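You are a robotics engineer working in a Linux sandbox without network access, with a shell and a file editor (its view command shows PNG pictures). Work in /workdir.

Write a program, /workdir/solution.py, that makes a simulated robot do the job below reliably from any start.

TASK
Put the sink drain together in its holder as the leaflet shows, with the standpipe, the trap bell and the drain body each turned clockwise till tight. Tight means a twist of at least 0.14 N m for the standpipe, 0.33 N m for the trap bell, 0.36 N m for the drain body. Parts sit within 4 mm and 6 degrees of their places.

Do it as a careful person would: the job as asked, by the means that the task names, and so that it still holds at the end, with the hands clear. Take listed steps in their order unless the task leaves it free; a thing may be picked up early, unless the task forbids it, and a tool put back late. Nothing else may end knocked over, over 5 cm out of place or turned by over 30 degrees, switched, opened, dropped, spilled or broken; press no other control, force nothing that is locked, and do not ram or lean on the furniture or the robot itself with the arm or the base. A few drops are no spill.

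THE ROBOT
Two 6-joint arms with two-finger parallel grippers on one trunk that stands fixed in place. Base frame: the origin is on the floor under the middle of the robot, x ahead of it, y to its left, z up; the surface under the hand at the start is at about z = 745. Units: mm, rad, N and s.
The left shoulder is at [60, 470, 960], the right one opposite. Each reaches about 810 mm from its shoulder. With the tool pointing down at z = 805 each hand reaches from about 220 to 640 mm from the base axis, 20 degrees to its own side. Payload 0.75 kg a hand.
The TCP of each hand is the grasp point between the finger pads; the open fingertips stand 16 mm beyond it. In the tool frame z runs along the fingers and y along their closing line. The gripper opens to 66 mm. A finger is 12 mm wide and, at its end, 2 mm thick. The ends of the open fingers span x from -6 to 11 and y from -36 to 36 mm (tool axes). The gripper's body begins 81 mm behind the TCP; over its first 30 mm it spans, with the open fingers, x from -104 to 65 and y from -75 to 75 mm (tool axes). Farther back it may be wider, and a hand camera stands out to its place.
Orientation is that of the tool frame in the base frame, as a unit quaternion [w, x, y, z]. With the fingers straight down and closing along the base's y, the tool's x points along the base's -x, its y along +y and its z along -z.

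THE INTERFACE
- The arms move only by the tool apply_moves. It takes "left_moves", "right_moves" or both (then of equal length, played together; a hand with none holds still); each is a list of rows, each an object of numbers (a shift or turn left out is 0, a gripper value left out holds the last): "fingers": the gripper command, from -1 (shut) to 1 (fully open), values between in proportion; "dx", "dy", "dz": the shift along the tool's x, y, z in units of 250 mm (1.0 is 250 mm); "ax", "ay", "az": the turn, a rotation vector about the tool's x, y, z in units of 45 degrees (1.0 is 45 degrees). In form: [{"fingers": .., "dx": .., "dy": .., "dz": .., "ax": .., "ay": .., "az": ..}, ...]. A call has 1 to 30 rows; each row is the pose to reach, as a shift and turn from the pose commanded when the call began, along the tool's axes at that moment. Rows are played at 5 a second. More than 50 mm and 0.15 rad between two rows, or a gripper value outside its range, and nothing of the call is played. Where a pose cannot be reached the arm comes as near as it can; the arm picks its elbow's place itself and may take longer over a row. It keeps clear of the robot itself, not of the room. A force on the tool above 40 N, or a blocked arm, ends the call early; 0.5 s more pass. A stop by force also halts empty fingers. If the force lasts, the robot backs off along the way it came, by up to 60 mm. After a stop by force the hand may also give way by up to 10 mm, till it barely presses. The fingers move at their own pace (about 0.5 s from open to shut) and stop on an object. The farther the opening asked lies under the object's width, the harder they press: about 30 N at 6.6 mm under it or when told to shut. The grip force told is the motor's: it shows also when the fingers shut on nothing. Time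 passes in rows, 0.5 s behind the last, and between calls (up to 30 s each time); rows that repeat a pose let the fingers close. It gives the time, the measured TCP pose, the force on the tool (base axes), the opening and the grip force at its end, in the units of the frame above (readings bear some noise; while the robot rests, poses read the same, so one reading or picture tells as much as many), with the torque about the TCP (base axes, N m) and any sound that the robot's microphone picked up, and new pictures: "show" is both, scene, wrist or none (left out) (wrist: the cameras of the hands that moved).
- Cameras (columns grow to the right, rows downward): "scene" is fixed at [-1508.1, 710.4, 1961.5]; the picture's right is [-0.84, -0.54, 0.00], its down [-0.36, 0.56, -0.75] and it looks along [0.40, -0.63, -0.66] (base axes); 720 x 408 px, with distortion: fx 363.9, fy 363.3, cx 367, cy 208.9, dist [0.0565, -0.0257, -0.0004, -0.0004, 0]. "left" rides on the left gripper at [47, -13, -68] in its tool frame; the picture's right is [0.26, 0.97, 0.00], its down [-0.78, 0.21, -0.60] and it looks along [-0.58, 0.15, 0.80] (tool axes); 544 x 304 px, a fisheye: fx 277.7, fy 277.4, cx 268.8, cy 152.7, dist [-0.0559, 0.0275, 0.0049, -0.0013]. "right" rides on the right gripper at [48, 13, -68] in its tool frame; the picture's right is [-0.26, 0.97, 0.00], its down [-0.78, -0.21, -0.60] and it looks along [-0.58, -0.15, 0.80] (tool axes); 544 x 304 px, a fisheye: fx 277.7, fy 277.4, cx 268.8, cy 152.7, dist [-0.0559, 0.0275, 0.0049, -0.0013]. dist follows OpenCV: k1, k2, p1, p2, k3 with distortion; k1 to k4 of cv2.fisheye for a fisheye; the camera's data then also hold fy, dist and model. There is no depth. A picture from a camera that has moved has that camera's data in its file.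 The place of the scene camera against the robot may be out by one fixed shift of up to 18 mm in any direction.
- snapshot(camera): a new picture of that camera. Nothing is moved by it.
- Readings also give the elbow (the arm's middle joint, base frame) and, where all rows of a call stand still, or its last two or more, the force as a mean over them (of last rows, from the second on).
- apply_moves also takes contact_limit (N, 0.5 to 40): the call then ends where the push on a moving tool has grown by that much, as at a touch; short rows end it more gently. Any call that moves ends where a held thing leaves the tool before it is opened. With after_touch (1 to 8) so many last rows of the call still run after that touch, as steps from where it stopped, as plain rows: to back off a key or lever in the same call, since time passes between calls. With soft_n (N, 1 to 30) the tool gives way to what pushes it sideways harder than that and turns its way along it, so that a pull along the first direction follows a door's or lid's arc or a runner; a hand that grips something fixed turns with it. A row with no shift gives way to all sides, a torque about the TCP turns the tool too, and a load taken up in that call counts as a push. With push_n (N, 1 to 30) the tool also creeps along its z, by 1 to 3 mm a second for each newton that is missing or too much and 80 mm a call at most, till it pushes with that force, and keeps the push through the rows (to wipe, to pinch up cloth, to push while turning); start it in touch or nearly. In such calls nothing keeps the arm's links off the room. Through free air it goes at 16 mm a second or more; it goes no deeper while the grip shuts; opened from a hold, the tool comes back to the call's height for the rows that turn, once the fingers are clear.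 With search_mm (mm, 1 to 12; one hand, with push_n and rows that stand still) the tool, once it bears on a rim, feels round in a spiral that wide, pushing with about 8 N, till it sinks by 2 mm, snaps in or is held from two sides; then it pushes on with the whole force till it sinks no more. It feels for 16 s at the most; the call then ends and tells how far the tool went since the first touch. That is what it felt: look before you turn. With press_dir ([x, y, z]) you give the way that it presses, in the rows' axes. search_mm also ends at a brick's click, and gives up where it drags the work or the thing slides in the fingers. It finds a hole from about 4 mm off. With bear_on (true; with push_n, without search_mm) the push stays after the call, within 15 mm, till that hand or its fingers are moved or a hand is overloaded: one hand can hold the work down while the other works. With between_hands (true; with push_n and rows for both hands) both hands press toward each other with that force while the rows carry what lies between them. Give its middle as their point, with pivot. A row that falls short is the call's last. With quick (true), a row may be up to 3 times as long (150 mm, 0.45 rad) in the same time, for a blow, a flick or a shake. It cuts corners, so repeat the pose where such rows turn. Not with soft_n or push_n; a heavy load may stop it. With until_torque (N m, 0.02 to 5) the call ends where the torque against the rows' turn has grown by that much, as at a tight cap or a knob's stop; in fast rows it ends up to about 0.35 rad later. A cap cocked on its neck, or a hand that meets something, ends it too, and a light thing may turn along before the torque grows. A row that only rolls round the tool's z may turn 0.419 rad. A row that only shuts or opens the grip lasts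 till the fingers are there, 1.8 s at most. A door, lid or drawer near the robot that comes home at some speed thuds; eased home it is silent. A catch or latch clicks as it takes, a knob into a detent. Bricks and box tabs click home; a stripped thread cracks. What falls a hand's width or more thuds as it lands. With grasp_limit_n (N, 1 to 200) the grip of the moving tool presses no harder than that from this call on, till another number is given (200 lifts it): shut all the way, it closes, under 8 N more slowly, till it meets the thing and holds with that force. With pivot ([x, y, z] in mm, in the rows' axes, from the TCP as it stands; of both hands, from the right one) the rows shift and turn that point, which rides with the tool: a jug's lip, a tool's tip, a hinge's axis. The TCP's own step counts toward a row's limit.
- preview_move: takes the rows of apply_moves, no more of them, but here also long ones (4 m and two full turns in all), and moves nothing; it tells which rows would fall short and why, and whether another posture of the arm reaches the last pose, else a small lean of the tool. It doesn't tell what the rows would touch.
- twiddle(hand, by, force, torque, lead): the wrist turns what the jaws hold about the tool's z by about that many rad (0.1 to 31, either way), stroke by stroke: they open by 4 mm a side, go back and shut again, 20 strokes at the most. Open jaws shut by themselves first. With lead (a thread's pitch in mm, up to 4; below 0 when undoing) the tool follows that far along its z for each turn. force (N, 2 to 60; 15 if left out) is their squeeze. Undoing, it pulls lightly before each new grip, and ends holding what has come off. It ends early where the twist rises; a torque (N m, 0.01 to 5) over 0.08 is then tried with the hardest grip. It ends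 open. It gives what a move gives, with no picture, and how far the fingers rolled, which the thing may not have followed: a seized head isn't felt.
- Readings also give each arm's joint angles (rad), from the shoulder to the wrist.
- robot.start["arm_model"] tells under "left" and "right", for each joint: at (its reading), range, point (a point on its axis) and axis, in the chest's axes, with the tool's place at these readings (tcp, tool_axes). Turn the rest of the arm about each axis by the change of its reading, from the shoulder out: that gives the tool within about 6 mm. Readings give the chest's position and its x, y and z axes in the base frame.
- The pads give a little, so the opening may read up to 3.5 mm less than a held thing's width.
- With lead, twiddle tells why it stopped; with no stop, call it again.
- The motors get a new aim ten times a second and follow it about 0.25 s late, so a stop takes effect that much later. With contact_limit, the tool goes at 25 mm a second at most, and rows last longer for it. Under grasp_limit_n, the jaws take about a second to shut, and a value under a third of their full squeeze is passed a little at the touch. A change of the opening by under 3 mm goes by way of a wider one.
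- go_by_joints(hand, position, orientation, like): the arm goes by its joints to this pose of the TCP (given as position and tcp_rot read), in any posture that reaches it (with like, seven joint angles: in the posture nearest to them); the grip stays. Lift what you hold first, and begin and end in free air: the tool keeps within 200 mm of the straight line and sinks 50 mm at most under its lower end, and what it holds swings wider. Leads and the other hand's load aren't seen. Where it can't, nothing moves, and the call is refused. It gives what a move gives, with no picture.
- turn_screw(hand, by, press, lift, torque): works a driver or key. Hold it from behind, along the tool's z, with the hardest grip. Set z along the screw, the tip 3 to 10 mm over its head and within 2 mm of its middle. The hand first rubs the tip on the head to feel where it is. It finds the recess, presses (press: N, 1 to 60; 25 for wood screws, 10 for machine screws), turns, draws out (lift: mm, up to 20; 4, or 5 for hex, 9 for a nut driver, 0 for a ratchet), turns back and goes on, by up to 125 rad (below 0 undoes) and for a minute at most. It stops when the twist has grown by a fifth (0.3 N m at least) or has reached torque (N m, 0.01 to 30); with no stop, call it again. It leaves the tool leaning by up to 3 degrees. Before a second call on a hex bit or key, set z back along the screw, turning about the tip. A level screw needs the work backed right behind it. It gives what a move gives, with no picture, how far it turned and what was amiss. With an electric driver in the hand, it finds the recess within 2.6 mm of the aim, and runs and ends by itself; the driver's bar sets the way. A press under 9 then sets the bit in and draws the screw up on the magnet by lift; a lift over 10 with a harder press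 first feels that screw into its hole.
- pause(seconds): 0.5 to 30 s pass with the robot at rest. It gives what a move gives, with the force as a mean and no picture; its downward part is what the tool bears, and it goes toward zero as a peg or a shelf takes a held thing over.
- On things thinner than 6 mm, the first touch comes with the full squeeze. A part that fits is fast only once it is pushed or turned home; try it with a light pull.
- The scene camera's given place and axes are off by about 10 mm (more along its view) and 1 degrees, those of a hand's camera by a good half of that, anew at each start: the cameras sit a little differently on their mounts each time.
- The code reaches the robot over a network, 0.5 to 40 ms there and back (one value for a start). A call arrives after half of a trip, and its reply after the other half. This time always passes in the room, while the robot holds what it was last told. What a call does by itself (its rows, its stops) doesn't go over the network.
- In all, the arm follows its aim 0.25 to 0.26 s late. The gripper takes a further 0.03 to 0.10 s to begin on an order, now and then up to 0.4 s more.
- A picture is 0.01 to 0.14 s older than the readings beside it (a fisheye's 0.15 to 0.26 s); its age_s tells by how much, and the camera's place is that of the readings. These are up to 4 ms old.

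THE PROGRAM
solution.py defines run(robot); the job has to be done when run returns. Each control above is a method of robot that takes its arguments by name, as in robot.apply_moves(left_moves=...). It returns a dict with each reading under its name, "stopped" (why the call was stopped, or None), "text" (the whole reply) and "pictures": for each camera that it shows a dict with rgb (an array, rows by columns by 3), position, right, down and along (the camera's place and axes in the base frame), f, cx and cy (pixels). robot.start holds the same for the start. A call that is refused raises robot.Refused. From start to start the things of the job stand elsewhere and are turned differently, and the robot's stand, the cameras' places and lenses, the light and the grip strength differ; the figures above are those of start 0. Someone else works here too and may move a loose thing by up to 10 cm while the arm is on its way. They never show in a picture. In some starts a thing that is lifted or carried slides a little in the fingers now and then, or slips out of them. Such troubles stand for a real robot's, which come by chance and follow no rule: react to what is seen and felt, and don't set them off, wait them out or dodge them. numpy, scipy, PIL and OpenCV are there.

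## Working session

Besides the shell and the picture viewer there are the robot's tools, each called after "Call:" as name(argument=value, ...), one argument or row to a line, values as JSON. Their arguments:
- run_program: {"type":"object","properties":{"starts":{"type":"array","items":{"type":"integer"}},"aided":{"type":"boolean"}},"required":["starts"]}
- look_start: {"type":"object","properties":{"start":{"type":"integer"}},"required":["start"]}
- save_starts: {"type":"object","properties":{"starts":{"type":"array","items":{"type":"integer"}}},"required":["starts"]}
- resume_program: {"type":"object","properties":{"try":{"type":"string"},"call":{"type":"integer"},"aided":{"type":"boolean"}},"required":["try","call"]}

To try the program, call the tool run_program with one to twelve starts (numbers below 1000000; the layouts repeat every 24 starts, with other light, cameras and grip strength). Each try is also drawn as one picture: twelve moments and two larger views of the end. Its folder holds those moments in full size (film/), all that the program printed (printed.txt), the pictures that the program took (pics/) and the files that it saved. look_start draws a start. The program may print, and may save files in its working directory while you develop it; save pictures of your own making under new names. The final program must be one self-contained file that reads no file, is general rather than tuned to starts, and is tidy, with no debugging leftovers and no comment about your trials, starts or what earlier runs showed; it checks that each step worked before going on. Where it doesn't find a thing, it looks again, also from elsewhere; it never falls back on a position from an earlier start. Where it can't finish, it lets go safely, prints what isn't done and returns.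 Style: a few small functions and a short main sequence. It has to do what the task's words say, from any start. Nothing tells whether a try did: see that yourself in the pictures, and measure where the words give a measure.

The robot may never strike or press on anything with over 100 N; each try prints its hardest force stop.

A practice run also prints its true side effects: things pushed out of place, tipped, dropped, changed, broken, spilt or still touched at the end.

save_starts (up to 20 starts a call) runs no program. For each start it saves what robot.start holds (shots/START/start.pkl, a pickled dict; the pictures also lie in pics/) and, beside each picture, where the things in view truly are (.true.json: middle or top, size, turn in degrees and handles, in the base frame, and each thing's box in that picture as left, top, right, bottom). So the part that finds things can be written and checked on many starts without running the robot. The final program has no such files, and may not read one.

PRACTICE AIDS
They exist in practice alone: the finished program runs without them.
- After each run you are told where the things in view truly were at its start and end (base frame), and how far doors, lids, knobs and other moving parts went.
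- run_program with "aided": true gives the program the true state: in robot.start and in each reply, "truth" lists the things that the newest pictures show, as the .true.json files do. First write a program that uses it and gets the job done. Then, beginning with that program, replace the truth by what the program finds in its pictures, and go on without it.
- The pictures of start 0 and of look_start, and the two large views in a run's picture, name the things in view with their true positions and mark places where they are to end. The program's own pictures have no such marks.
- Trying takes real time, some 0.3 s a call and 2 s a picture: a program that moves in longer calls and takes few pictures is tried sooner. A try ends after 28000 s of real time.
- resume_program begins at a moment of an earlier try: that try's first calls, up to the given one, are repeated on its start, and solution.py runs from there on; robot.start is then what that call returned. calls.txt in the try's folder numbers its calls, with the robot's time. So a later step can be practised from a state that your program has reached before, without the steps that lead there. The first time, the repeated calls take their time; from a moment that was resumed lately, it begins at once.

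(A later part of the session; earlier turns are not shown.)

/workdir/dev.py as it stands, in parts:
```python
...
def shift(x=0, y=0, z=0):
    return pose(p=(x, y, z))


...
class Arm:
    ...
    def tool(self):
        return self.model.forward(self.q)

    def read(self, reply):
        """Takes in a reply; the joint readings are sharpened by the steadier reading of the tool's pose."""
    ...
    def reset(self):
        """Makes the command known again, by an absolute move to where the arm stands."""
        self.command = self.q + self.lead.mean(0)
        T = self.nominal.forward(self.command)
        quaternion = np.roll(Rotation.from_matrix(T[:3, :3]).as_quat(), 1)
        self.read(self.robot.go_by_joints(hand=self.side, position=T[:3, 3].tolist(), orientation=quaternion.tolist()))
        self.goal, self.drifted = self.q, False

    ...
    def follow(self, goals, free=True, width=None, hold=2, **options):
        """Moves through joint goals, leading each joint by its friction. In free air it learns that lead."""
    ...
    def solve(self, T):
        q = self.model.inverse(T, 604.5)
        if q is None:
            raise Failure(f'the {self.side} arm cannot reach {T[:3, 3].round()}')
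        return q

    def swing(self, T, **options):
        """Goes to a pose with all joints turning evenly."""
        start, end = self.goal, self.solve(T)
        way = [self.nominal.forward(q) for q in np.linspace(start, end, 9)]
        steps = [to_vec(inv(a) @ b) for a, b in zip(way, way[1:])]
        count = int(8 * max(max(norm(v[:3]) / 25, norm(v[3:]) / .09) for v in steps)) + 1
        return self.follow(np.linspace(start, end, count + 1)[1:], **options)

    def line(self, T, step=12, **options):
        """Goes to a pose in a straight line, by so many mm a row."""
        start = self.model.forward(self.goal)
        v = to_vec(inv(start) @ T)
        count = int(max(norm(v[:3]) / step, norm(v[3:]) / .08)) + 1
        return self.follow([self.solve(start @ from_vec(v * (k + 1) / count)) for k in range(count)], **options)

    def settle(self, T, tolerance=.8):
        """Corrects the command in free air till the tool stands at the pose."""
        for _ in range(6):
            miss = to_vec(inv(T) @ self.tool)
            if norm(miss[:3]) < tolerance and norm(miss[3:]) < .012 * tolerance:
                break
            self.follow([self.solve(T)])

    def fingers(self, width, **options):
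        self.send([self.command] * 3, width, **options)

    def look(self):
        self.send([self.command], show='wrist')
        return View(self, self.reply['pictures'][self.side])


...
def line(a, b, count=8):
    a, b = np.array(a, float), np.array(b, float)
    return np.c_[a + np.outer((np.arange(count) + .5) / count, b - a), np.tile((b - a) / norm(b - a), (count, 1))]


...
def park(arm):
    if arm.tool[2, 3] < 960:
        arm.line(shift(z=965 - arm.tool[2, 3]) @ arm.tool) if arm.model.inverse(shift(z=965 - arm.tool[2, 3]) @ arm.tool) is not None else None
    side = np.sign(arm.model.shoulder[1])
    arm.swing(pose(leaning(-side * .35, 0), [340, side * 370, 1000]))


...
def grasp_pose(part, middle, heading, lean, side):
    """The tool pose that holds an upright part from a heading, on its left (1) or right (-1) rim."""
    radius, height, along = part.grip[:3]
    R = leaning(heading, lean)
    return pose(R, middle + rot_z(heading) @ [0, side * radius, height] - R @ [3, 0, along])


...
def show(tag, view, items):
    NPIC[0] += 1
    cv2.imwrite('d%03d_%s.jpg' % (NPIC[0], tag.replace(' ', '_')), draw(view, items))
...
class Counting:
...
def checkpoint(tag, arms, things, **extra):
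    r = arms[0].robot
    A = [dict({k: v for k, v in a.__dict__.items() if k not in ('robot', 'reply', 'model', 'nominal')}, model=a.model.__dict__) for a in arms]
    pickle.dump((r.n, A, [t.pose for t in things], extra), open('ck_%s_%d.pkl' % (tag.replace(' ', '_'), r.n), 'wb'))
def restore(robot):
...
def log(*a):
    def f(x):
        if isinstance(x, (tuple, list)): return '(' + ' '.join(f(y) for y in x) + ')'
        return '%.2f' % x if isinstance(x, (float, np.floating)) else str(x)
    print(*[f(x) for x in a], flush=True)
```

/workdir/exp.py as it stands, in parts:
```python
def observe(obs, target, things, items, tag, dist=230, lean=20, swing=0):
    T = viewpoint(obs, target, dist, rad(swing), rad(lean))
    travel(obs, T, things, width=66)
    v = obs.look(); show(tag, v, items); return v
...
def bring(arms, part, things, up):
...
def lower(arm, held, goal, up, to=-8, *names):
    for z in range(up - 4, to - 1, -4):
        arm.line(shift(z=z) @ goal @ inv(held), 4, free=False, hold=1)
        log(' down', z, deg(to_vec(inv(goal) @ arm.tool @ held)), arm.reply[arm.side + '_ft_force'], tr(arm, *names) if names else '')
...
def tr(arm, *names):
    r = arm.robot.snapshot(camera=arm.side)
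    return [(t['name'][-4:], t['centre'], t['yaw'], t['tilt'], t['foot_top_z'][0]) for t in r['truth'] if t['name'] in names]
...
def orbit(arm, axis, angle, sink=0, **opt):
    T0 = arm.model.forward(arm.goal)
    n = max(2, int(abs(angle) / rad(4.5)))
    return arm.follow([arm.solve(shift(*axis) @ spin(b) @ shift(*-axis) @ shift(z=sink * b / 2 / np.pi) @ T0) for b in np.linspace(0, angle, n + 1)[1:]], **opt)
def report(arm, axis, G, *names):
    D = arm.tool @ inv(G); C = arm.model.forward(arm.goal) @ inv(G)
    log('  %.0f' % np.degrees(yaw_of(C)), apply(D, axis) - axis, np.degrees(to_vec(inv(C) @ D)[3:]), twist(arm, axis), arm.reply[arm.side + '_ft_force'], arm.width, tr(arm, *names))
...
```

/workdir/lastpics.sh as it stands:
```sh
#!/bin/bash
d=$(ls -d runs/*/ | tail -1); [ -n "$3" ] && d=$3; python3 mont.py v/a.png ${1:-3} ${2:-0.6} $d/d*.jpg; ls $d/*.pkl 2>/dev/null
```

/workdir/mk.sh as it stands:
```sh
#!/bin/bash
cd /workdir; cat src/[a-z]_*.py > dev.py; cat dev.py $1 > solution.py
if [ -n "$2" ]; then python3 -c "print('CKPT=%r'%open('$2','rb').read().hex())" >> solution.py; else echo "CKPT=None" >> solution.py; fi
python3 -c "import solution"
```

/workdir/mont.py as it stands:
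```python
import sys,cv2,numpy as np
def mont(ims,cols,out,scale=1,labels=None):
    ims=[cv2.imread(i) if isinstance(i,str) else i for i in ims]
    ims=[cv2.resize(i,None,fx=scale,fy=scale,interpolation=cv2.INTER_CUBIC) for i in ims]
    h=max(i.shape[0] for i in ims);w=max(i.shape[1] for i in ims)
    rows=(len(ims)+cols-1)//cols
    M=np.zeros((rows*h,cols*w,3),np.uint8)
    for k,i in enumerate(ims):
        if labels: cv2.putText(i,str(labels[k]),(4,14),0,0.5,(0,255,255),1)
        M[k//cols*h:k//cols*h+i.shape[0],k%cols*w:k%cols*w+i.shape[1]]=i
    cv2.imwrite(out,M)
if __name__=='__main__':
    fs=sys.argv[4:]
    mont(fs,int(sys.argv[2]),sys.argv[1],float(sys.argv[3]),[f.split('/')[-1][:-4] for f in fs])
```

```bash
cd /workdir
cat > m5.py <<'E'
def run(robot):
    robot=Counting(robot)
    arms,things,ex=restore(robot);holder=things[0];arm=arms[1];goal=ex['goal']
    part=things[5];axis=goal[:3,3]
    park(arms[0])
    arm.fingers(30);arm.line(shift(z=30)@arm.tool);arm.reset()
    G=grasp_pose(part,axis-[0,0,2],rad(100),rad(30),1)
    arm.swing(shift(z=30)@G);arm.settle(shift(z=30)@G);arm.line(G);arm.settle(G);arm.fingers(0)
    arm.line(shift(z=-3)@arm.tool,free=False)
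    for j in range(10):
        orbit(arm,axis,rad(-3),2,free=False,hold=3);report(arm,axis,G,'drain body','trap cup')
    arm.fingers(30);report(arm,axis,G,'drain body','trap cup')
    arm.line(shift(z=30)@arm.tool);part.pose=goal@shift(z=-2);park(arm)
    checkpoint('bodied',arms,things)
    part=things[6];part.seat=115
    arm,held,goal=bring(arms,part,things,65)
    checkpoint('basketup',arms,things,held=held,goal=goal,arm=arms.index(arm))
    arm.line(shift(z=50)@goal@inv(held),8);arm.settle(shift(z=50)@goal@inv(held))
    lower(arm,held,goal,30,-10,'strainer basket')
    arm.fingers(22);log(tr(arm,'strainer basket'))
    arm.line(shift(z=40)@arm.tool);show('in',arm.look(),[]);part.pose=goal;park(arm)
    checkpoint('basketed',arms,things)
E
cat exp.py m5.py > m.py; ./mk.sh m.py runs/020_start0/ck_body_484.pkl
```

```text
(no output)
```

Call:
resume_program(
  try="020_start0",
  call=484,
  aided=true,
)

```text
start 0: the program crashed; ended at 782 s after 6 calls; force stops 0; side effects: dr body is still touched; picture: runs/021_start0/film.png
truly, at the start (base frame, mm): trap cup middle [439.0, 241.0, 778.0], turned -63.0 degrees; gasket middle [332.0, -247.0, 759.0], turned -71.0 degrees; strainer basket middle [485.0, -254.0, 763.0], turned -119.0 degrees; splash guard middle [289.0, -50.0, 758.0], turned 99.0 degrees; standpipe middle [438.0, -141.0, 767.0], turned 175.0 degrees; trap bell middle [295.0, 65.0, 774.0], turned -94.0 degrees; drain body middle [647.0, -311.0, 792.0], turned -16.0 degrees; gasket rest middle [332.0, -247.0, 751.0], turned -71.0 degrees; leaflet middle [716.0, 66.0, 878.0], turned -85.0 degrees; valve plate middle [361.0, -515.0, 750.0], turned -90.0 degrees; dark post middle [525.0, -555.0, 824.0], turned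 -90.0 degrees; pale post middle [585.0, -555.0, 827.0], turned -90.0 degrees
truly, at the end (base frame, mm): trap cup middle [439.0, -24.0, 791.0], turned -90.0 degrees; gasket middle [438.0, -10.0, 810.0], turned -37.0 degrees; strainer basket middle [485.0, -254.0, 763.0], turned -119.0 degrees; splash guard middle [289.0, -50.0, 758.0], turned 99.0 degrees; drain body middle [438.0, -11.0, 860.0], turned -156.0 degrees; gasket rest middle [332.0, -247.0, 751.0], turned -70.0 degrees; leaflet middle [716.0, 66.0, 878.0], turned -85.0 degrees
Traceback (most recent call last):
  File "solution.py", line 821, in run
    arm.swing(shift(z=30)@G);arm.settle(shift(z=30)@G);arm.line(G);arm.settle(G);arm.fingers(0)
                             ~~~~~~~~~~^^^^^^^^^^^^^^^
  File "solution.py", line 212, in settle
    self.follow([self.solve(T)])
    ~~~~~~~~~~~^^^^^^^^^^^^^^^^^
  File "solution.py", line 174, in follow
    done = self.send(commands + commands[-1:] * hold + rest, width, **options)
  File "solution.py", line 157, in send
    self.read(self.robot.apply_moves(**{self.side + '_moves': rows}, **options))
              ~~~~~~~~~~~~~~~~~~~~~~^^^^^^^^^^^^^^^^^^^^^^^^^^^^^^^^^^^^^^^^^^^
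  File "solution.py", line 687, in g
    o = f(**kw)
Refused: row 1 steps farther than a row can; nothing moved
```

```bash
cd /workdir; cat runs/021_start0/printed.txt | cut -c1-240 | head -24; ./lastpics.sh
```

```text
Traceback (most recent call last):
  File "solution.py", line 821, in run
    arm.swing(shift(z=30)@G);arm.settle(shift(z=30)@G);arm.line(G);arm.settle(G);arm.fingers(0)
                             ~~~~~~~~~~^^^^^^^^^^^^^^^
  File "solution.py", line 212, in settle
    self.follow([self.solve(T)])
    ~~~~~~~~~~~^^^^^^^^^^^^^^^^^
  File "solution.py", line 174, in follow
    done = self.send(commands + commands[-1:] * hold + rest, width, **options)
  File "solution.py", line 157, in send
    self.read(self.robot.apply_moves(**{self.side + '_moves': rows}, **options))
              ~~~~~~~~~~~~~~~~~~~~~~^^^^^^^^^^^^^^^^^^^^^^^^^^^^^^^^^^^^^^^^^^^
  File "solution.py", line 687, in g
    o = f(**kw)
Refused: row 1 steps farther than a row can; nothing moved[ WARN:0@0.007] global loadsave.cpp:275 findDecoder imread_('runs/021_start0//d*.jpg'): can't open/read file: check file path/integrity
Traceback (most recent call last):
  File "/workdir/mont.py", line 14, in <module>
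    mont(fs,int(sys.argv[2]),sys.argv[1],float(sys.argv[3]),[f.split('/')[-1][:-4] for f in fs])
    ~~~~^^^^^^^^^^^^^^^^^^^^^^^^^^^^^^^^^^^^^^^^^^^^^^^^^^^^^^^^^^^^^^^^^^^^^^^^^^^^^^^^^^^^^^^^
  File "/workdir/mont.py", line 4, in mont
    ims=[cv2.resize(i,None,fx=scale,fy=scale,interpolation=cv2.INTER_CUBIC) for i in ims]
         ~~~~~~~~~~^^^^^^^^^^^^^^^^^^^^^^^^^^^^^^^^^^^^^^^^^^^^^^^^^^^^^^^^
cv2.error: OpenCV(4.12.0) /io/opencv/modules/imgproc/src/resize.cpp:4208: error: (-215:Assertion failed) !ssize.empty() in function 'resize'
```

```bash
cd /workdir; tail -8 runs/021_start0/calls.txt; python3 - <<'E'
import pickle,numpy as np
n,A,P,ex=pickle.load(open('runs/020_start0/ck_body_484.pkl','rb'))
for a in A: print(a['q'],a['command']-a['q'],a['lead'],a['drifted'])
E
```

```text
482 770.4 s snapshot
483 771.7 s apply_moves
484 771.7 s snapshot
485 775.5 s apply_moves
486 776.8 s apply_moves
487 778.5 s apply_moves
488 779.3 s go_by_joints
489 782.4 s apply_moves
[-0.91478946  0.10552209  1.86293001  0.03631892  0.65070673 -0.02626892] [ 0.00112715 -0.01568869 -0.00859734 -0.00346276  0.00065355  0.00296675] [[-0.00084861 -0.03234111 -0.01364298 -0.00095744 -0.00426088  0.00244734]
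 [ 0.00340139 -0.00174111 -0.00344298 -0.00064164  0.00083912 -0.00055375]] False
[ 0.67471841  0.8784067   0.75738113  0.53451482  1.68642975 -1.86582396] [ 0.00211575  0.01011063  0.01497443 -0.01760278 -0.00807995  0.00426784] [[ 0.00128941  0.01132663  0.01301895 -0.01832057 -0.00366631  0.00287114]
 [ 0.00382427  0.04192663  0.01112542 -0.01759672 -0.00876834  0.00479455]] True
```

```bash
cd /workdir; python3 - <<'E'
s=open('m5.py').read()
s=s.replace("""    arm.fingers(30);arm.line(shift(z=30)@arm.tool);arm.reset()
    G=grasp_pose(part,axis-[0,0,2],rad(100),rad(30),1)
    arm.swing(shift(z=30)@G);arm.settle(shift(z=30)@G);arm.line(G);arm.settle(G);arm.fingers(0)
""","""    arm.line(shift(z=-3)@arm.tool,free=False)
    orbit(arm,axis,rad(-130),2,free=False)
    arm.fingers(30);arm.line(shift(z=20)@arm.tool)
    G=grasp_pose(part,axis-[0,0,2],rad(100),rad(30),1)
    orbit(arm,axis,rad(80));arm.settle(shift(z=20)@G);arm.line(G);arm.settle(G);arm.fingers(0)
    log(arm.lead)
""").replace("range(10)","range(14)")
s=s.replace("    for j in range(14):","    orbit(arm,axis,rad(-6),2,free=False)\n    for j in range(12):")
open('m5.py','w').write(s)
E
cat exp.py m5.py > m.py; ./mk.sh m.py runs/020_start0/ck_body_457.pkl
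```

```text
(no output)
```

Call:
resume_program(
  try="020_start0",
  call=457,
  aided=true,
)

```text
start 0: the program ran to its end; ended at 860 s after 95 calls; force stops 0; side effects: none; picture: runs/022_start0/film.png
truly, at the start (base frame, mm): trap cup middle [439.0, 241.0, 778.0], turned -63.0 degrees; gasket middle [332.0, -247.0, 759.0], turned -71.0 degrees; strainer basket middle [485.0, -254.0, 763.0], turned -119.0 degrees; splash guard middle [289.0, -50.0, 758.0], turned 99.0 degrees; standpipe middle [438.0, -141.0, 767.0], turned 175.0 degrees; trap bell middle [295.0, 65.0, 774.0], turned -94.0 degrees; drain body middle [647.0, -311.0, 792.0], turned -16.0 degrees; gasket rest middle [332.0, -247.0, 751.0], turned -71.0 degrees; leaflet middle [716.0, 66.0, 878.0], turned -85.0 degrees; valve plate middle [361.0, -515.0, 750.0], turned -90.0 degrees; dark post middle [525.0, -555.0, 824.0], turned -90.0 degrees; pale post middle [585.0, -555.0, 827.0], turned -90.0 degrees
truly, at the end (base frame, mm): trap cup middle [440.0, -23.0, 790.0], turned -90.0 degrees; gasket middle [439.0, -9.0, 809.0], turned -37.0 degrees; strainer basket middle [442.0, -9.0, 877.0], turned -91.0 degrees; splash guard middle [289.0, -50.0, 758.0], turned 99.0 degrees; drain body middle [440.0, -9.0, 859.0], turned -167.0 degrees; gasket rest middle [332.0, -247.0, 751.0], turned -70.0 degrees; valve plate middle [361.0, -515.0, 750.0], turned -90.0 degrees; dark post middle [525.0, -555.0, 824.0], turned -90.0 degrees; pale post middle [585.0, -555.0, 827.0], turned -90.0 degrees; dark post middle [525.0, -615.0, 824.0], turned -90.0 degrees; wide ring plate middle [349.0, -665.0, 750.0], turned 90.0 degrees; pale post middle [585.0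, -615.0, 827.0], turned -90.0 degrees; dark post middle [525.0, -675.0, 824.0], turned -90.0 degrees; post holder middle [555.0, -615.0, 762.0], turned -90.0 degrees; pale post middle [585.0, -675.0, 827.0], turned -90.0 degrees
0.38  0.87] (1.10 -0.17) (-10.30 -15.00 4.40) 12.70 (( cup (440.00 -22.00 793.00) -91.00 3 756.00) (body (441.00 -5.00 861.00) -167.00 3 810.00))
  -33 [1.9  2.   2.43] [ 0.36 -0.52  1.37] (1.23 -0.33) (-8.90 -13.70 4.10) 12.80 (( cup (440.00 -22.00 794.00) -92.00 4 756.00) (body (441.00 -4.00 862.00) -168.00 4 810.00))
  -36 [2.07 2.35 3.26] [ 0.37 -0.88  1.94] (1.48 -0.49) (-9.60 -14.30 6.10) 13.30 (( cup (440.00 -22.00 795.00) -92.00 5 756.00) (body (442.00 -2.00 863.00) -169.00 5 809.00))
  -39 [2.34 3.1  3.74] [ 0.54 -1.3   2.39] (1.53 -0.62) (-9.60 -12.60 7.00) 13.30 (( cup (440.00 -22.00 795.00) -93.00 6 756.00) (body (442.00 -1.00 863.00) -170.00 6 809.00))
  -42 [2.21 3.65 4.22] [ 0.79 -1.03  2.21] (1.36 -0.60) (-6.70 -10.40 7.10) 14.10 (( cup (440.00 -21.00 796.00) -93.00 6 755.00) (body (442.00 0.00 864.00) -171.00 6 808.00))
  -42 [-0.47  3.57 -2.98] [0.31 0.06 0.44] (0.52 0.00) (-6.30 -7.30 0.80) 30.10 (( cup (440.00 -24.00 790.00) -89.00 0 757.00) (body (440.00 -10.00 859.00) -167.00 0 812.00))
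strainer basket right [61.   89.96 25.  ] 0
 seen 1.00 82 [ 1.26  0.38 -0.14 -0.01 -0.03  0.  ]
 at [-0.01 -0.4  -0.27 -0.04 -0.02 -0.09]
 shut 1.90 29.70 [-1.46 -0.12 -0.56 -0.11 -0.41 -0.02]
 held 1.90 0.76 37 [ 0.88  0.72 -0.57  0.83  0.11  0.  ]
 held 1.90 0.78 37 [-0.1  -0.01  0.14 -0.02  0.19  0.  ]
 down 26 [ 0.82  1.77 27.68  0.35  0.35  0.09] (2.90 2.60 4.50) ((sket (442.00 -11.00 906.00) -90.00 0 887.00))
 down 22 [ 0.76  1.93 23.68  0.37  0.34  0.06] (1.90 1.40 4.10) ((sket (442.00 -11.00 902.00) -90.00 0 883.00))
 down 18 [ 0.73  1.73 19.28  0.32  0.34  0.14] (3.50 2.60 4.80) ((sket (442.00 -11.00 897.00) -90.00 0 879.00))
 down 14 [ 0.56  1.88 15.01  0.36  0.34  0.16] (2.10 1.20 3.80) ((sket (442.00 -10.00 893.00) -90.00 0 874.00))
 down 10 [ 0.93  0.99 10.33  0.04  0.1  -0.06] (-8.50 -7.40 -0.10) ((sket (441.00 -11.00 888.00) -90.00 1 869.00))
 down 6 [ 0.71  1.03  7.73 -0.02  0.01 -0.21] (0.60 0.60 4.20) ((sket (441.00 -11.00 886.00) -91.00 1 867.00))
 down 2 [ 0.7   1.14  3.53  0.05  0.01 -0.35] (2.60 2.00 4.00) ((sket (441.00 -11.00 882.00) -91.00 1 863.00))
 down -2 [ 1.04  1.16 -0.18  0.05 -0.08 -0.31] (3.20 2.80 4.50) ((sket (441.00 -11.00 878.00) -91.00 1 859.00))
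 down -6 [ 0.12  1.52 -0.97  0.16  0.24 -0.26] (2.80 1.20 8.20) ((sket (441.00 -10.00 877.00) -90.00 0 859.00))
 down -10 [-0.85  1.85 -1.3   0.23  0.51 -0.38] (4.00 0.70 11.80) ((sket (442.00 -9.00 877.00) -91.00 0 859.00))
((sket (442.00 -9.00 877.00) -91.00 0 859.00))
```

```bash
cd /workdir; cat runs/022_start0/printed.txt | cut -c1-240 | head -24; ./lastpics.sh
```

```text
[[-0.   -0.04 -0.01 -0.   -0.   -0.  ]
 [ 0.   -0.   -0.    0.01 -0.01  0.  ]]
  -9 [0.9  0.38 0.07] [0.01 0.04 0.09] (-0.33 -0.00) (11.40 8.40 1.30) 12.70 (( cup (440.00 -23.00 791.00) -89.00 1 757.00) (body (440.00 -8.00 860.00) -153.00 1 812.00))
  -12 [ 0.72  0.55 -0.01] [-0.08  0.09  0.14] (-0.40 0.03) (10.20 8.50 1.30) 12.70 (( cup (440.00 -23.00 791.00) -89.00 1 757.00) (body (440.00 -8.00 860.00) -156.00 1 812.00))
  -15 [0.75 0.46 0.11] [-0.2   0.01  0.15] (-0.41 0.01) (9.90 8.70 1.30) 12.70 (( cup (440.00 -23.00 791.00) -89.00 1 757.00) (body (440.00 -8.00 860.00) -159.00 1 812.00))
  -18 [ 0.66  0.11 -0.12] [-0.02 -0.    0.2 ] (-0.46 -0.00) (10.60 9.20 0.90) 12.70 (( cup (440.00 -23.00 790.00) -90.00 0 757.00) (body (440.00 -8.00 860.00) -162.00 0 812.00))
  -21 [ 1.03  0.03 -0.2 ] [0.1  0.02 0.39] (-0.47 -0.01) (8.60 9.50 2.00) 12.60 (( cup (440.00 -23.00 790.00) -91.00 0 757.00) (body (440.00 -8.00 860.00) -164.00 0 812.00))
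  -24 [ 0.72 -0.43 -0.05] [-0.15 -0.34  0.77] (1.04 -0.15) (-9.20 -13.20 3.90) 12.60 (( cup (440.00 -23.00 791.00) -91.00 1 757.00) (body (440.00 -8.00 860.00) -166.00 1 812.00))
  -27 [1.63 1.05 1.1 ] [ 0.22 -0.26  0.88] (1.02 -0.18) (-8.00 -12.40 5.80) 12.80 (( cup (440.00 -23.00 792.00) -91.00 2 756.00) (body (441.00 -6.00 861.00) -167.00 2 811.00))
  -30 [1.6  0.76 1.62] [ 0.17 -0.38  0.87] (1.10 -0.17) (-10.30 -15.00 4.40) 12.70 (( cup (440.00 -22.00 793.00) -91.00 3 756.00) (body (441.00 -5.00 861.00) -167.00 3 810.00))
  -33 [1.9  2.   2.43] [ 0.36 -0.52  1.37] (1.23 -0.33) (-8.90 -13.70 4.10) 12.80 (( cup (440.00 -22.00 794.00) -92.00 4 756.00) (body (441.00 -4.00 862.00) -168.00 4 810.00))
  -36 [2.07 2.35 3.26] [ 0.37 -0.88  1.94] (1.48 -0.49) (-9.60 -14.30 6.10) 13.30 (( cup (440.00 -22.00 795.00) -92.00 5 756.00) (body (442.00 -2.00 863.00) -169.00 5 809.00))
  -39 [2.34 3.1  3.74] [ 0.54 -1.3   2.39] (1.53 -0.62) (-9.60 -12.60 7.00) 13.30 (( cup (440.00 -22.00 795.00) -93.00 6 756.00) (body (442.00 -1.00 863.00) -170.00 6 809.00))
  -42 [2.21 3.65 4.22] [ 0.79 -1.03  2.21] (1.36 -0.60) (-6.70 -10.40 7.10) 14.10 (( cup (440.00 -21.00 796.00) -93.00 6 755.00) (body (442.00 0.00 864.00) -171.00 6 808.00))
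  -42 [-0.47  3.57 -2.98] [0.31 0.06 0.44] (0.52 0.00) (-6.30 -7.30 0.80) 30.10 (( cup (440.00 -24.00 790.00) -89.00 0 757.00) (body (440.00 -10.00 859.00) -167.00 0 812.00))
strainer basket right [61.   89.96 25.  ] 0
 seen 1.00 82 [ 1.26  0.38 -0.14 -0.01 -0.03  0.  ]
 at [-0.01 -0.4  -0.27 -0.04 -0.02 -0.09]
 shut 1.90 29.70 [-1.46 -0.12 -0.56 -0.11 -0.41 -0.02]
 held 1.90 0.76 37 [ 0.88  0.72 -0.57  0.83  0.11  0.  ]
 held 1.90 0.78 37 [-0.1  -0.01  0.14 -0.02  0.19  0.  ]
 down 26 [ 0.82  1.77 27.68  0.35  0.35  0.09] (2.90 2.60 4.50) ((sket (442.00 -11.00 906.00) -90.00 0 887.00))
 down 22 [ 0.76  1.93 23.68  0.37  0.34  0.06] (1.90 1.40 4.10) ((sket (442.00 -11.00 902.00) -90.00 0 883.00))
 down 18 [ 0.73  1.73 19.28  0.32  0.34  0.14] (3.50 2.60 4.80) ((sket (442.00 -11.00 897.00) -90.00 0 879.00))
runs/022_start0//ck_basketed_552.pkl
runs/022_start0//ck_basketup_519.pkl
runs/022_start0//ck_bodied_503.pkl
```

```bash
cd /workdir
cat > m5.py <<'E'
def run(robot):
    robot=Counting(robot)
    arms,things,ex=restore(robot);holder=things[0]
    part=things[7];part.seat=150
    arm,held,goal=bring(arms,part,things,35)
    arm.line(shift(z=16)@goal@inv(held),8);arm.settle(shift(z=16)@goal@inv(held))
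    lower(arm,held,goal,16,-8,'splash guard')
    arm.fingers(40);log(tr(arm,'splash guard'))
    arm.line(shift(z=40)@arm.tool);show('in',arm.look(),[(part,goal)]);part.pose=goal;park(arm)
    observe(arms[1],goal[:3,3],things,[(part,goal),(things[5],things[5].pose)],'obs',230,10)
E
cat exp.py m5.py > m.py; ./mk.sh m.py runs/022_start0/ck_basketed_552.pkl
```

```text
(no output)
```

Call:
resume_program(
  try="022_start0",
  call=552,
  aided=true,
)

```text
start 0: the program ran to its end; ended at 933 s after 53 calls; force stops 0; side effects: none; picture: runs/023_start0/film.png
truly, at the start (base frame, mm): trap cup middle [439.0, 241.0, 778.0], turned -63.0 degrees; gasket middle [332.0, -247.0, 759.0], turned -71.0 degrees; strainer basket middle [485.0, -254.0, 763.0], turned -119.0 degrees; splash guard middle [289.0, -50.0, 758.0], turned 99.0 degrees; standpipe middle [438.0, -141.0, 767.0], turned 175.0 degrees; trap bell middle [295.0, 65.0, 774.0], turned -94.0 degrees; drain body middle [647.0, -311.0, 792.0], turned -16.0 degrees; gasket rest middle [332.0, -247.0, 751.0], turned -71.0 degrees; leaflet middle [716.0, 66.0, 878.0], turned -85.0 degrees; valve plate middle [361.0, -515.0, 750.0], turned -90.0 degrees; dark post middle [525.0, -555.0, 824.0], turned -90.0 degrees; pale post middle [585.0, -555.0, 827.0], turned -90.0 degrees
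truly, at the end (base frame, mm): trap cup middle [440.0, -23.0, 790.0], turned -90.0 degrees; gasket middle [439.0, -9.0, 809.0], turned -37.0 degrees; strainer basket middle [441.0, -9.0, 877.0], turned -91.0 degrees; splash guard middle [441.0, -10.0, 908.0], turned 114.0 degrees; drain body middle [440.0, -9.0, 859.0], turned -168.0 degrees; gasket rest middle [332.0, -247.0, 751.0], turned -70.0 degrees; leaflet middle [716.0, 66.0, 878.0], turned -85.0 degrees
splash guard left [-66.25 -51.71  25.  ] 0
 seen 0.92 68 [-0.66  0.8   0.71  0.02 -0.02 -0.  ]
 at [-0.31 -0.1  -0.2   0.   -0.1   0.02]
 shut 18.40 29.70 [-0.29  0.34 -0.34  0.18 -0.03  0.04]
 held 18.40 0.88 20 [-0.13  0.22  0.29  0.08 -0.01 -0.  ]
 held 18.40 0.91 20 [-0.12  0.05 -0.24 -0.24  0.27 -0.  ]
 down 12 [ 0.51 -0.58 12.13 -0.16 -0.17  0.25] (-2.90 4.00 0.90) ((uard (441.00 -10.00 920.00) 114.00 0 907.00))
 down 8 [ 0.72 -0.32  9.07 -0.   -0.41  0.28] (0.00 0.30 3.80) ((uard (440.00 -10.00 917.00) 114.00 0 903.00))
 down 4 [-0.11 -0.39  6.71 -0.06 -0.21  0.25] (2.80 -3.10 5.50) ((uard (441.00 -10.00 915.00) 114.00 0 901.00))
 down 0 [ 0.08 -0.55  2.52 -0.12 -0.19  0.27] (2.00 -3.70 5.00) ((uard (441.00 -10.00 911.00) 114.00 0 897.00))
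 down -4 [-0.78 -0.5   0.14 -0.18  0.04  0.23] (2.80 -5.20 9.30) ((uard (441.00 -11.00 908.00) 114.00 0 895.00))
 down -8 [-2.34 -1.    0.35 -0.37  0.62  0.16] (6.90 -9.20 15.30) ((uard (442.00 -12.00 909.00) 114.00 1 895.00))
((uard (441.00 -10.00 908.00) 114.00 0 895.00))
```

```bash
cd /workdir; python3 mont.py v/a.png 3 0.6 runs/022_start0/d*.jpg runs/023_start0/d*.jpg
```

```text
(no output)
```

View /workdir/v/a.png

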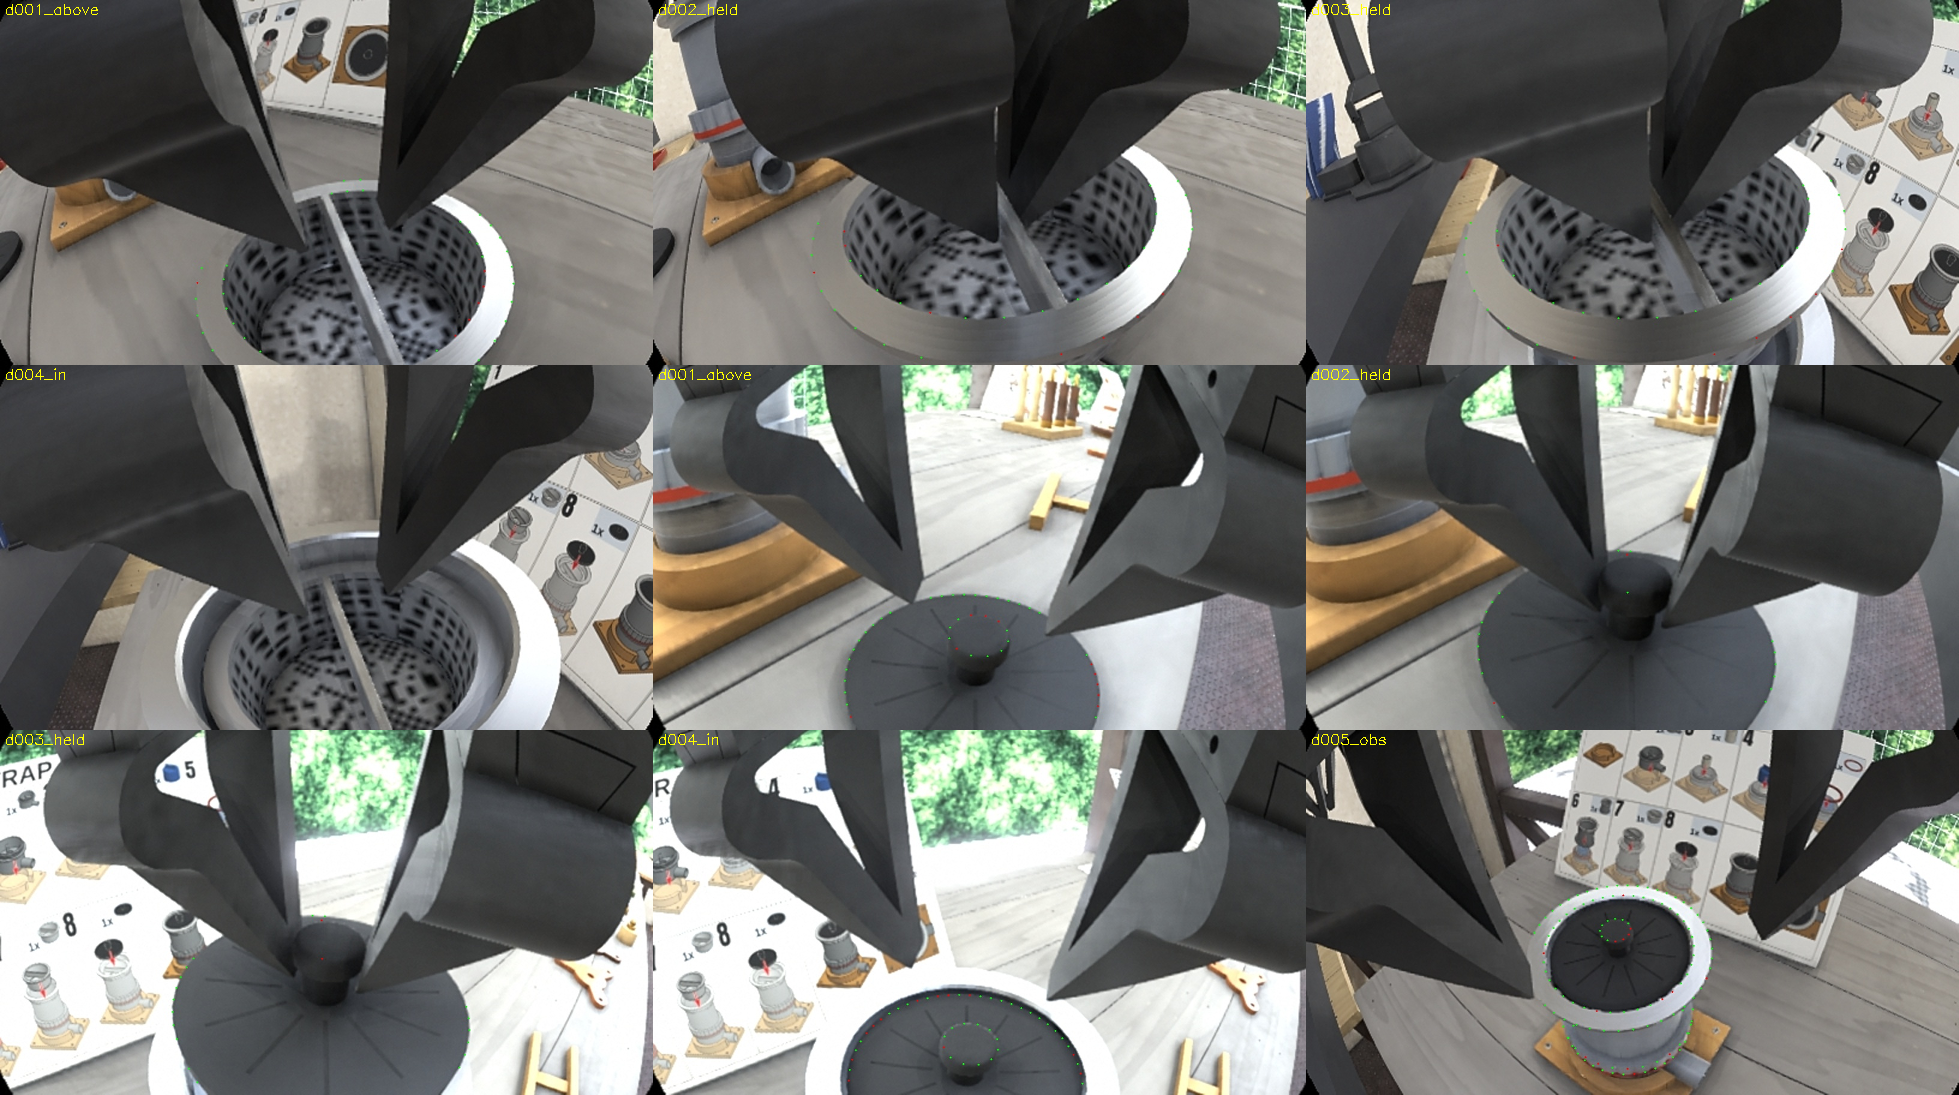

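```bash
cd /workdir
cat >> exp.py <<'E'
def offs(arm, held, goal, name, up, offsets, press=-5):
    for d in offsets:
        g = shift(*d) @ goal
        arm.line(shift(z=up + 6) @ arm.tool if arm.tool[2,3] < (shift(z=up)@g@inv(held))[2,3]-2 else arm.tool, 5)
        arm.settle(shift(z=up) @ g @ inv(held), .6)
        log('off', d, tr(arm, name, 'trap cup'))
        arm.line(shift(z=press) @ g @ inv(held), 2, free=False)
        log('   down', (arm.tool @ held)[:3, 3] - goal[:3, 3], arm.reply[arm.side + '_ft_force'], tr(arm, name, 'trap cup'))
        if (arm.tool @ held)[2, 3] - goal[2, 3] > 2.5:
            for r in (2, 4):
                arm.follow([arm.solve(shift(r * np.cos(a), r * np.sin(a), press) @ g @ inv(held)) for a in np.arange(0, 6.3, .45)]+[arm.solve(shift(z=press) @ g @ inv(held))], free=False)
                log('   wiggle', r, (arm.tool @ held)[:3, 3] - goal[:3, 3], arm.reply[arm.side + '_ft_force'], tr(arm, name, 'trap cup'))
                if (arm.tool @ held)[2, 3] - goal[2, 3] < 2.5: break
        arm.goal = arm.q
E
cat > m5.py <<'E'
def run(robot):
    robot=Counting(robot)
    arms,things,ex=restore(robot);arm=arms[1];held=ex['held'];goal=ex['goal']
    offs(arm,held,goal,'standpipe',9,[(2.5,0),(0,-2.5),(-3.5,0),(0,4),(5,0),(-4,-4)])
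E
cat exp.py m5.py > m.py; ./mk.sh m.py runs/009_start0/ck_pipe_110.pkl
```

```text
(no output)
```

Call:
resume_program(
  try="009_start0",
  call=110,
  aided=true,
)

```text
start 0: the program ran to its end; ended at 309 s after 60 calls; force stops 0; side effects: dr pipe is still touched; picture: runs/024_start0/film.png
truly, at the start (base frame, mm): trap cup middle [439.0, 241.0, 778.0], turned -63.0 degrees; gasket middle [332.0, -247.0, 759.0], turned -71.0 degrees; strainer basket middle [485.0, -254.0, 763.0], turned -119.0 degrees; splash guard middle [289.0, -50.0, 758.0], turned 99.0 degrees; standpipe middle [438.0, -141.0, 767.0], turned 175.0 degrees; trap bell middle [295.0, 65.0, 774.0], turned -94.0 degrees; drain body middle [647.0, -311.0, 792.0], turned -16.0 degrees; gasket rest middle [332.0, -247.0, 751.0], turned -71.0 degrees; leaflet middle [716.0, 66.0, 878.0], turned -85.0 degrees; valve plate middle [361.0, -515.0, 750.0], turned -90.0 degrees; dark post middle [525.0, -555.0, 824.0], turned -90.0 degrees; pale post middle [585.0, -555.0, 827.0], turned -90.0 degrees
truly, at the end (base frame, mm): trap cup middle [439.0, -24.0, 790.0], turned -89.0 degrees; gasket middle [332.0, -247.0, 759.0], turned -71.0 degrees; strainer basket middle [485.0, -254.0, 763.0], turned -119.0 degrees; splash guard middle [289.0, -50.0, 758.0], turned 99.0 degrees; standpipe middle [439.0, -10.0, 815.0], turned 123.0 degrees; trap bell middle [295.0, 65.0, 774.0], turned -94.0 degrees; drain body middle [647.0, -311.0, 792.0], turned -16.0 degrees; gasket rest middle [332.0, -247.0, 751.0], turned -71.0 degrees; leaflet middle [716.0, 66.0, 878.0], turned -85.0 degrees
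off (2.50 0) (( cup (441.00 -24.00 799.00) -92.00 2 763.00) (pipe (443.00 -10.00 824.00) 130.00 2 801.00))
   down [3.   0.95 2.07] (-4.80 -4.30 7.50) (( cup (441.00 -24.00 792.00) -92.00 3 756.00) (pipe (443.00 -9.00 817.00) 130.00 3 794.00))
off (0 -2.50) (( cup (440.00 -25.00 798.00) -91.00 2 763.00) (pipe (440.00 -12.00 824.00) 128.00 2 801.00))
   down [ 1.06 -0.57  0.54] (2.20 5.70 7.40) (( cup (441.00 -24.00 790.00) -91.00 1 756.00) (pipe (441.00 -11.00 816.00) 127.00 1 793.00))
off (-3.50 0) (( cup (439.00 -24.00 797.00) -90.00 2 762.00) (pipe (438.00 -11.00 823.00) 125.00 2 800.00))
   down [-1.18 -0.09  0.62] (3.10 -3.20 7.00) (( cup (439.00 -24.00 790.00) -90.00 1 756.00) (pipe (439.00 -10.00 816.00) 125.00 1 793.00))
off (0 4) (( cup (441.00 -22.00 800.00) -90.00 3 762.00) (pipe (442.00 -7.00 824.00) 125.00 3 802.00))
   down [1.38 3.6  1.87] (2.10 -9.80 14.90) (( cup (441.00 -22.00 793.00) -89.00 3 755.00) (pipe (441.00 -7.00 817.00) 125.00 3 794.00))
off (5 0) (( cup (442.00 -24.00 799.00) -89.00 4 760.00) (pipe (443.00 -9.00 824.00) 124.00 4 800.00))
   down [4.11 2.33 2.79] (-8.30 3.90 16.50) (( cup (442.00 -23.00 793.00) -90.00 4 755.00) (pipe (444.00 -9.00 818.00) 124.00 4 795.00))
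   wiggle 2 [2.33 3.98 2.95] (13.40 10.00 -2.40) (( cup (441.00 -22.00 794.00) -91.00 4 755.00) (pipe (442.00 -7.00 818.00) 125.00 4 795.00))
   wiggle 4 [2.56 4.79 3.7 ] (10.50 7.40 -2.10) (( cup (440.00 -22.00 795.00) -91.00 5 755.00) (pipe (442.00 -6.00 819.00) 125.00 5 795.00))
off (-4 -4) (( cup (439.00 -25.00 809.00) -91.00 1 774.00) (pipe (440.00 -11.00 834.00) 123.00 1 811.00))
   down [-2.04 -1.23 -2.69] (8.10 -1.00 31.10) (( cup (439.00 -24.00 790.00) -89.00 0 757.00) (pipe (439.00 -10.00 815.00) 123.00 0 793.00))
```

```bash
cd /workdir; head -12 runs/024_start0/printed.txt; cat > m5.py <<'E'
def run(robot):
    robot=Counting(robot)
    arms,things,ex=restore(robot);arm=arms[1];held=ex['held'];goal=ex['goal']@shift(z=-9)
    park(arms[0])
    offs(arm,held,goal,'drain body',13,[(3,0),(0,-3),(-3.5,0),(0,5),(6,0),(-4,-4)])
E
cat exp.py m5.py > m.py; ./mk.sh m.py runs/018_start0/ck_bodylow_442.pkl
```

```text
off (2.50 0) (( cup (441.00 -24.00 799.00) -92.00 2 763.00) (pipe (443.00 -10.00 824.00) 130.00 2 801.00))
   down [3.   0.95 2.07] (-4.80 -4.30 7.50) (( cup (441.00 -24.00 792.00) -92.00 3 756.00) (pipe (443.00 -9.00 817.00) 130.00 3 794.00))
off (0 -2.50) (( cup (440.00 -25.00 798.00) -91.00 2 763.00) (pipe (440.00 -12.00 824.00) 128.00 2 801.00))
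   down [ 1.06 -0.57  0.54] (2.20 5.70 7.40) (( cup (441.00 -24.00 790.00) -91.00 1 756.00) (pipe (441.00 -11.00 816.00) 127.00 1 793.00))
off (-3.50 0) (( cup (439.00 -24.00 797.00) -90.00 2 762.00) (pipe (438.00 -11.00 823.00) 125.00 2 800.00))
   down [-1.18 -0.09  0.62] (3.10 -3.20 7.00) (( cup (439.00 -24.00 790.00) -90.00 1 756.00) (pipe (439.00 -10.00 816.00) 125.00 1 793.00))
off (0 4) (( cup (441.00 -22.00 800.00) -90.00 3 762.00) (pipe (442.00 -7.00 824.00) 125.00 3 802.00))
   down [1.38 3.6  1.87] (2.10 -9.80 14.90) (( cup (441.00 -22.00 793.00) -89.00 3 755.00) (pipe (441.00 -7.00 817.00) 125.00 3 794.00))
off (5 0) (( cup (442.00 -24.00 799.00) -89.00 4 760.00) (pipe (443.00 -9.00 824.00) 124.00 4 800.00))
   down [4.11 2.33 2.79] (-8.30 3.90 16.50) (( cup (442.00 -23.00 793.00) -90.00 4 755.00) (pipe (444.00 -9.00 818.00) 124.00 4 795.00))
   wiggle 2 [2.33 3.98 2.95] (13.40 10.00 -2.40) (( cup (441.00 -22.00 794.00) -91.00 4 755.00) (pipe (442.00 -7.00 818.00) 125.00 4 795.00))
   wiggle 4 [2.56 4.79 3.7 ] (10.50 7.40 -2.10) (( cup (440.00 -22.00 795.00) -91.00 5 755.00) (pipe (442.00 -6.00 819.00) 125.00 5 795.00))
```

Call:
resume_program(
  try="018_start0",
  call=442,
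  aided=true,
)

```text
start 0: the program crashed; ended at 770 s after 39 calls; force stops 1, the hardest at 40 N; side effects: dr body is still touched; picture: runs/025_start0/film.png
truly, at the start (base frame, mm): trap cup middle [439.0, 241.0, 778.0], turned -63.0 degrees; gasket middle [332.0, -247.0, 759.0], turned -71.0 degrees; strainer basket middle [485.0, -254.0, 763.0], turned -119.0 degrees; splash guard middle [289.0, -50.0, 758.0], turned 99.0 degrees; standpipe middle [438.0, -141.0, 767.0], turned 175.0 degrees; trap bell middle [295.0, 65.0, 774.0], turned -94.0 degrees; drain body middle [647.0, -311.0, 792.0], turned -16.0 degrees; gasket rest middle [332.0, -247.0, 751.0], turned -71.0 degrees; leaflet middle [716.0, 66.0, 878.0], turned -85.0 degrees; valve plate middle [361.0, -515.0, 750.0], turned -90.0 degrees; dark post middle [525.0, -555.0, 824.0], turned -90.0 degrees; pale post middle [585.0, -555.0, 827.0], turned -90.0 degrees
truly, at the end (base frame, mm): trap cup middle [444.0, -15.0, 812.0], turned -86.0 degrees; gasket middle [442.0, -1.0, 831.0], turned -33.0 degrees; strainer basket middle [485.0, -254.0, 763.0], turned -119.0 degrees; splash guard middle [289.0, -50.0, 758.0], turned 99.0 degrees; drain body middle [443.0, -1.0, 883.0], turned 15.0 degrees; leaflet middle [716.0, 66.0, 878.0], turned -85.0 degrees; gasket rest middle [332.0, -247.0, 751.0], turned -70.0 degrees
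] (2.50 5.80 8.50) (( cup (440.00 -23.00 791.00) -90.00 1 756.00) (body (441.00 -8.00 862.00) 18.00 1 813.00))
off (0 -3) (( cup (440.00 -24.00 802.00) -91.00 2 767.00) (body (441.00 -12.00 874.00) 18.00 2 824.00))
   down [-1.02 -0.44 -0.4 ] (2.70 0.00 4.80) (( cup (439.00 -24.00 790.00) -90.00 0 757.00) (body (439.00 -10.00 862.00) 18.00 0 814.00))
off (-3.50 0) (( cup (439.00 -23.00 802.00) -90.00 1 768.00) (body (438.00 -10.00 874.00) 18.00 1 825.00))
   down [-2.83  1.9  -0.95] (-1.40 -7.00 2.10) (( cup (439.00 -23.00 791.00) -90.00 1 756.00) (body (438.00 -9.00 863.00) 18.00 1 813.00))
off (0 5) (( cup (439.00 -14.00 811.00) -88.00 1 777.00) (body (438.00 -1.00 883.00) 18.00 1 834.00))
cut short right stopped in row 11 (right hand): the force on the tool passed its limit at 40 N (the readings are from after the stop); the commanded pose is now the measured one ()
   down [ 5.61 12.25 15.15] (-2.00 -1.90 -0.60) (( cup (444.00 -15.00 812.00) -86.00 0 779.00) (body (443.00 -1.00 883.00) 15.00 0 836.00))
Traceback (most recent call last):
  File "solution.py", line 832, in run
    offs(arm,held,goal,'drain body',13,[(3,0),(0,-3),(-3.5,0),(0,5),(6,0),(-4,-4)])
    ~~~~^^^^^^^^^^^^^^^^^^^^^^^^^^^^^^^^^^^^^^^^^^^^^^^^^^^^^^^^^^^^^^^^^^^^^^^^^^^
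  File "solution.py", line 824, in offs
    arm.follow([arm.solve(shift(r * np.cos(a), r * np.sin(a), press) @ g @ inv(held)) for a in np.arange(0, 6.3, .45)]+[arm.solve(shift(z=press) @ g @ inv(held))], free=False)
    ~~~~~~~~~~^^^^^^^^^^^^^^^^^^^^^^^^^^^^^^^^^^^^^^^^^^^^^^^^^^^^^^^^^^^^^^^^^^^^^^^^^^^^^^^^^^^^^^^^^^^^^^^^^^^^^^^^^^^^^^^^^^^^^^^^^^^^^^^^^^^^^^^^^^^^^^^^^^^^^^^^^^^^^^^^^
  File "solution.py", line 174, in follow
    done = self.send(commands + commands[-1:] * hold + rest, width, **options)
  File "solution.py", line 157, in send
    self.read(self.robot.apply_moves(**{self.side + '_moves': rows}, **options))
              ~~~~~~~~~~~~~~~~~~~~~~^^^^^^^^^^^^^^^^^^^^^^^^^^^^^^^^^^^^^^^^^^^
  File "solution.py", line 687, in g
    o = f(**kw)
Refused: row 1 steps farther than a row can; nothing moved
```

```bash
cd /workdir
head -2 runs/025_start0/printed.txt; cat > m5.py <<'E'
def run(robot):
    robot=Counting(robot)
    arms,things,ex=restore(robot);arm=arms[1];held=ex['held'];goal=ex['goal']@shift(z=-9)
    park(arms[0])
    for d in [(7,0),(0,-6),(-5,0),(0,5),(4,0),(0,-3.5),(-3,0)]:
        g=shift(*d)@goal
        arm.goal=arm.q;arm.line(shift(z=14)@g@inv(held),4);arm.settle(shift(z=14)@g@inv(held),.6)
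        log('off', d, tr(arm, 'drain body', 'trap cup'))
        if tr(arm,'trap cup')[0][4]>759: break
        arm.line(shift(z=4) @ g @ inv(held), 2, free=False)
        log('   down', (arm.tool @ held)[:3, 3] - goal[:3, 3], arm.reply[arm.side + '_ft_force'], tr(arm, 'drain body', 'trap cup'))
        arm.goal=arm.q;arm.line(shift(z=14)@g@inv(held),4)
E
cat exp.py m5.py > m.py; ./mk.sh m.py runs/018_start0/ck_bodylow_442.pkl
```

```text
off (3 0) (( cup (440.00 -23.00 790.00) -91.00 0 757.00) (body (442.00 -9.00 874.00) 19.00 1 825.00))
   down [ 2.    3.68 -0.87] (2.50 5.80 8.50) (( cup (440.00 -23.00 791.00) -90.00 1 756.00) (body (441.00 -8.00 862.00) 18.00 1 813.00))
```

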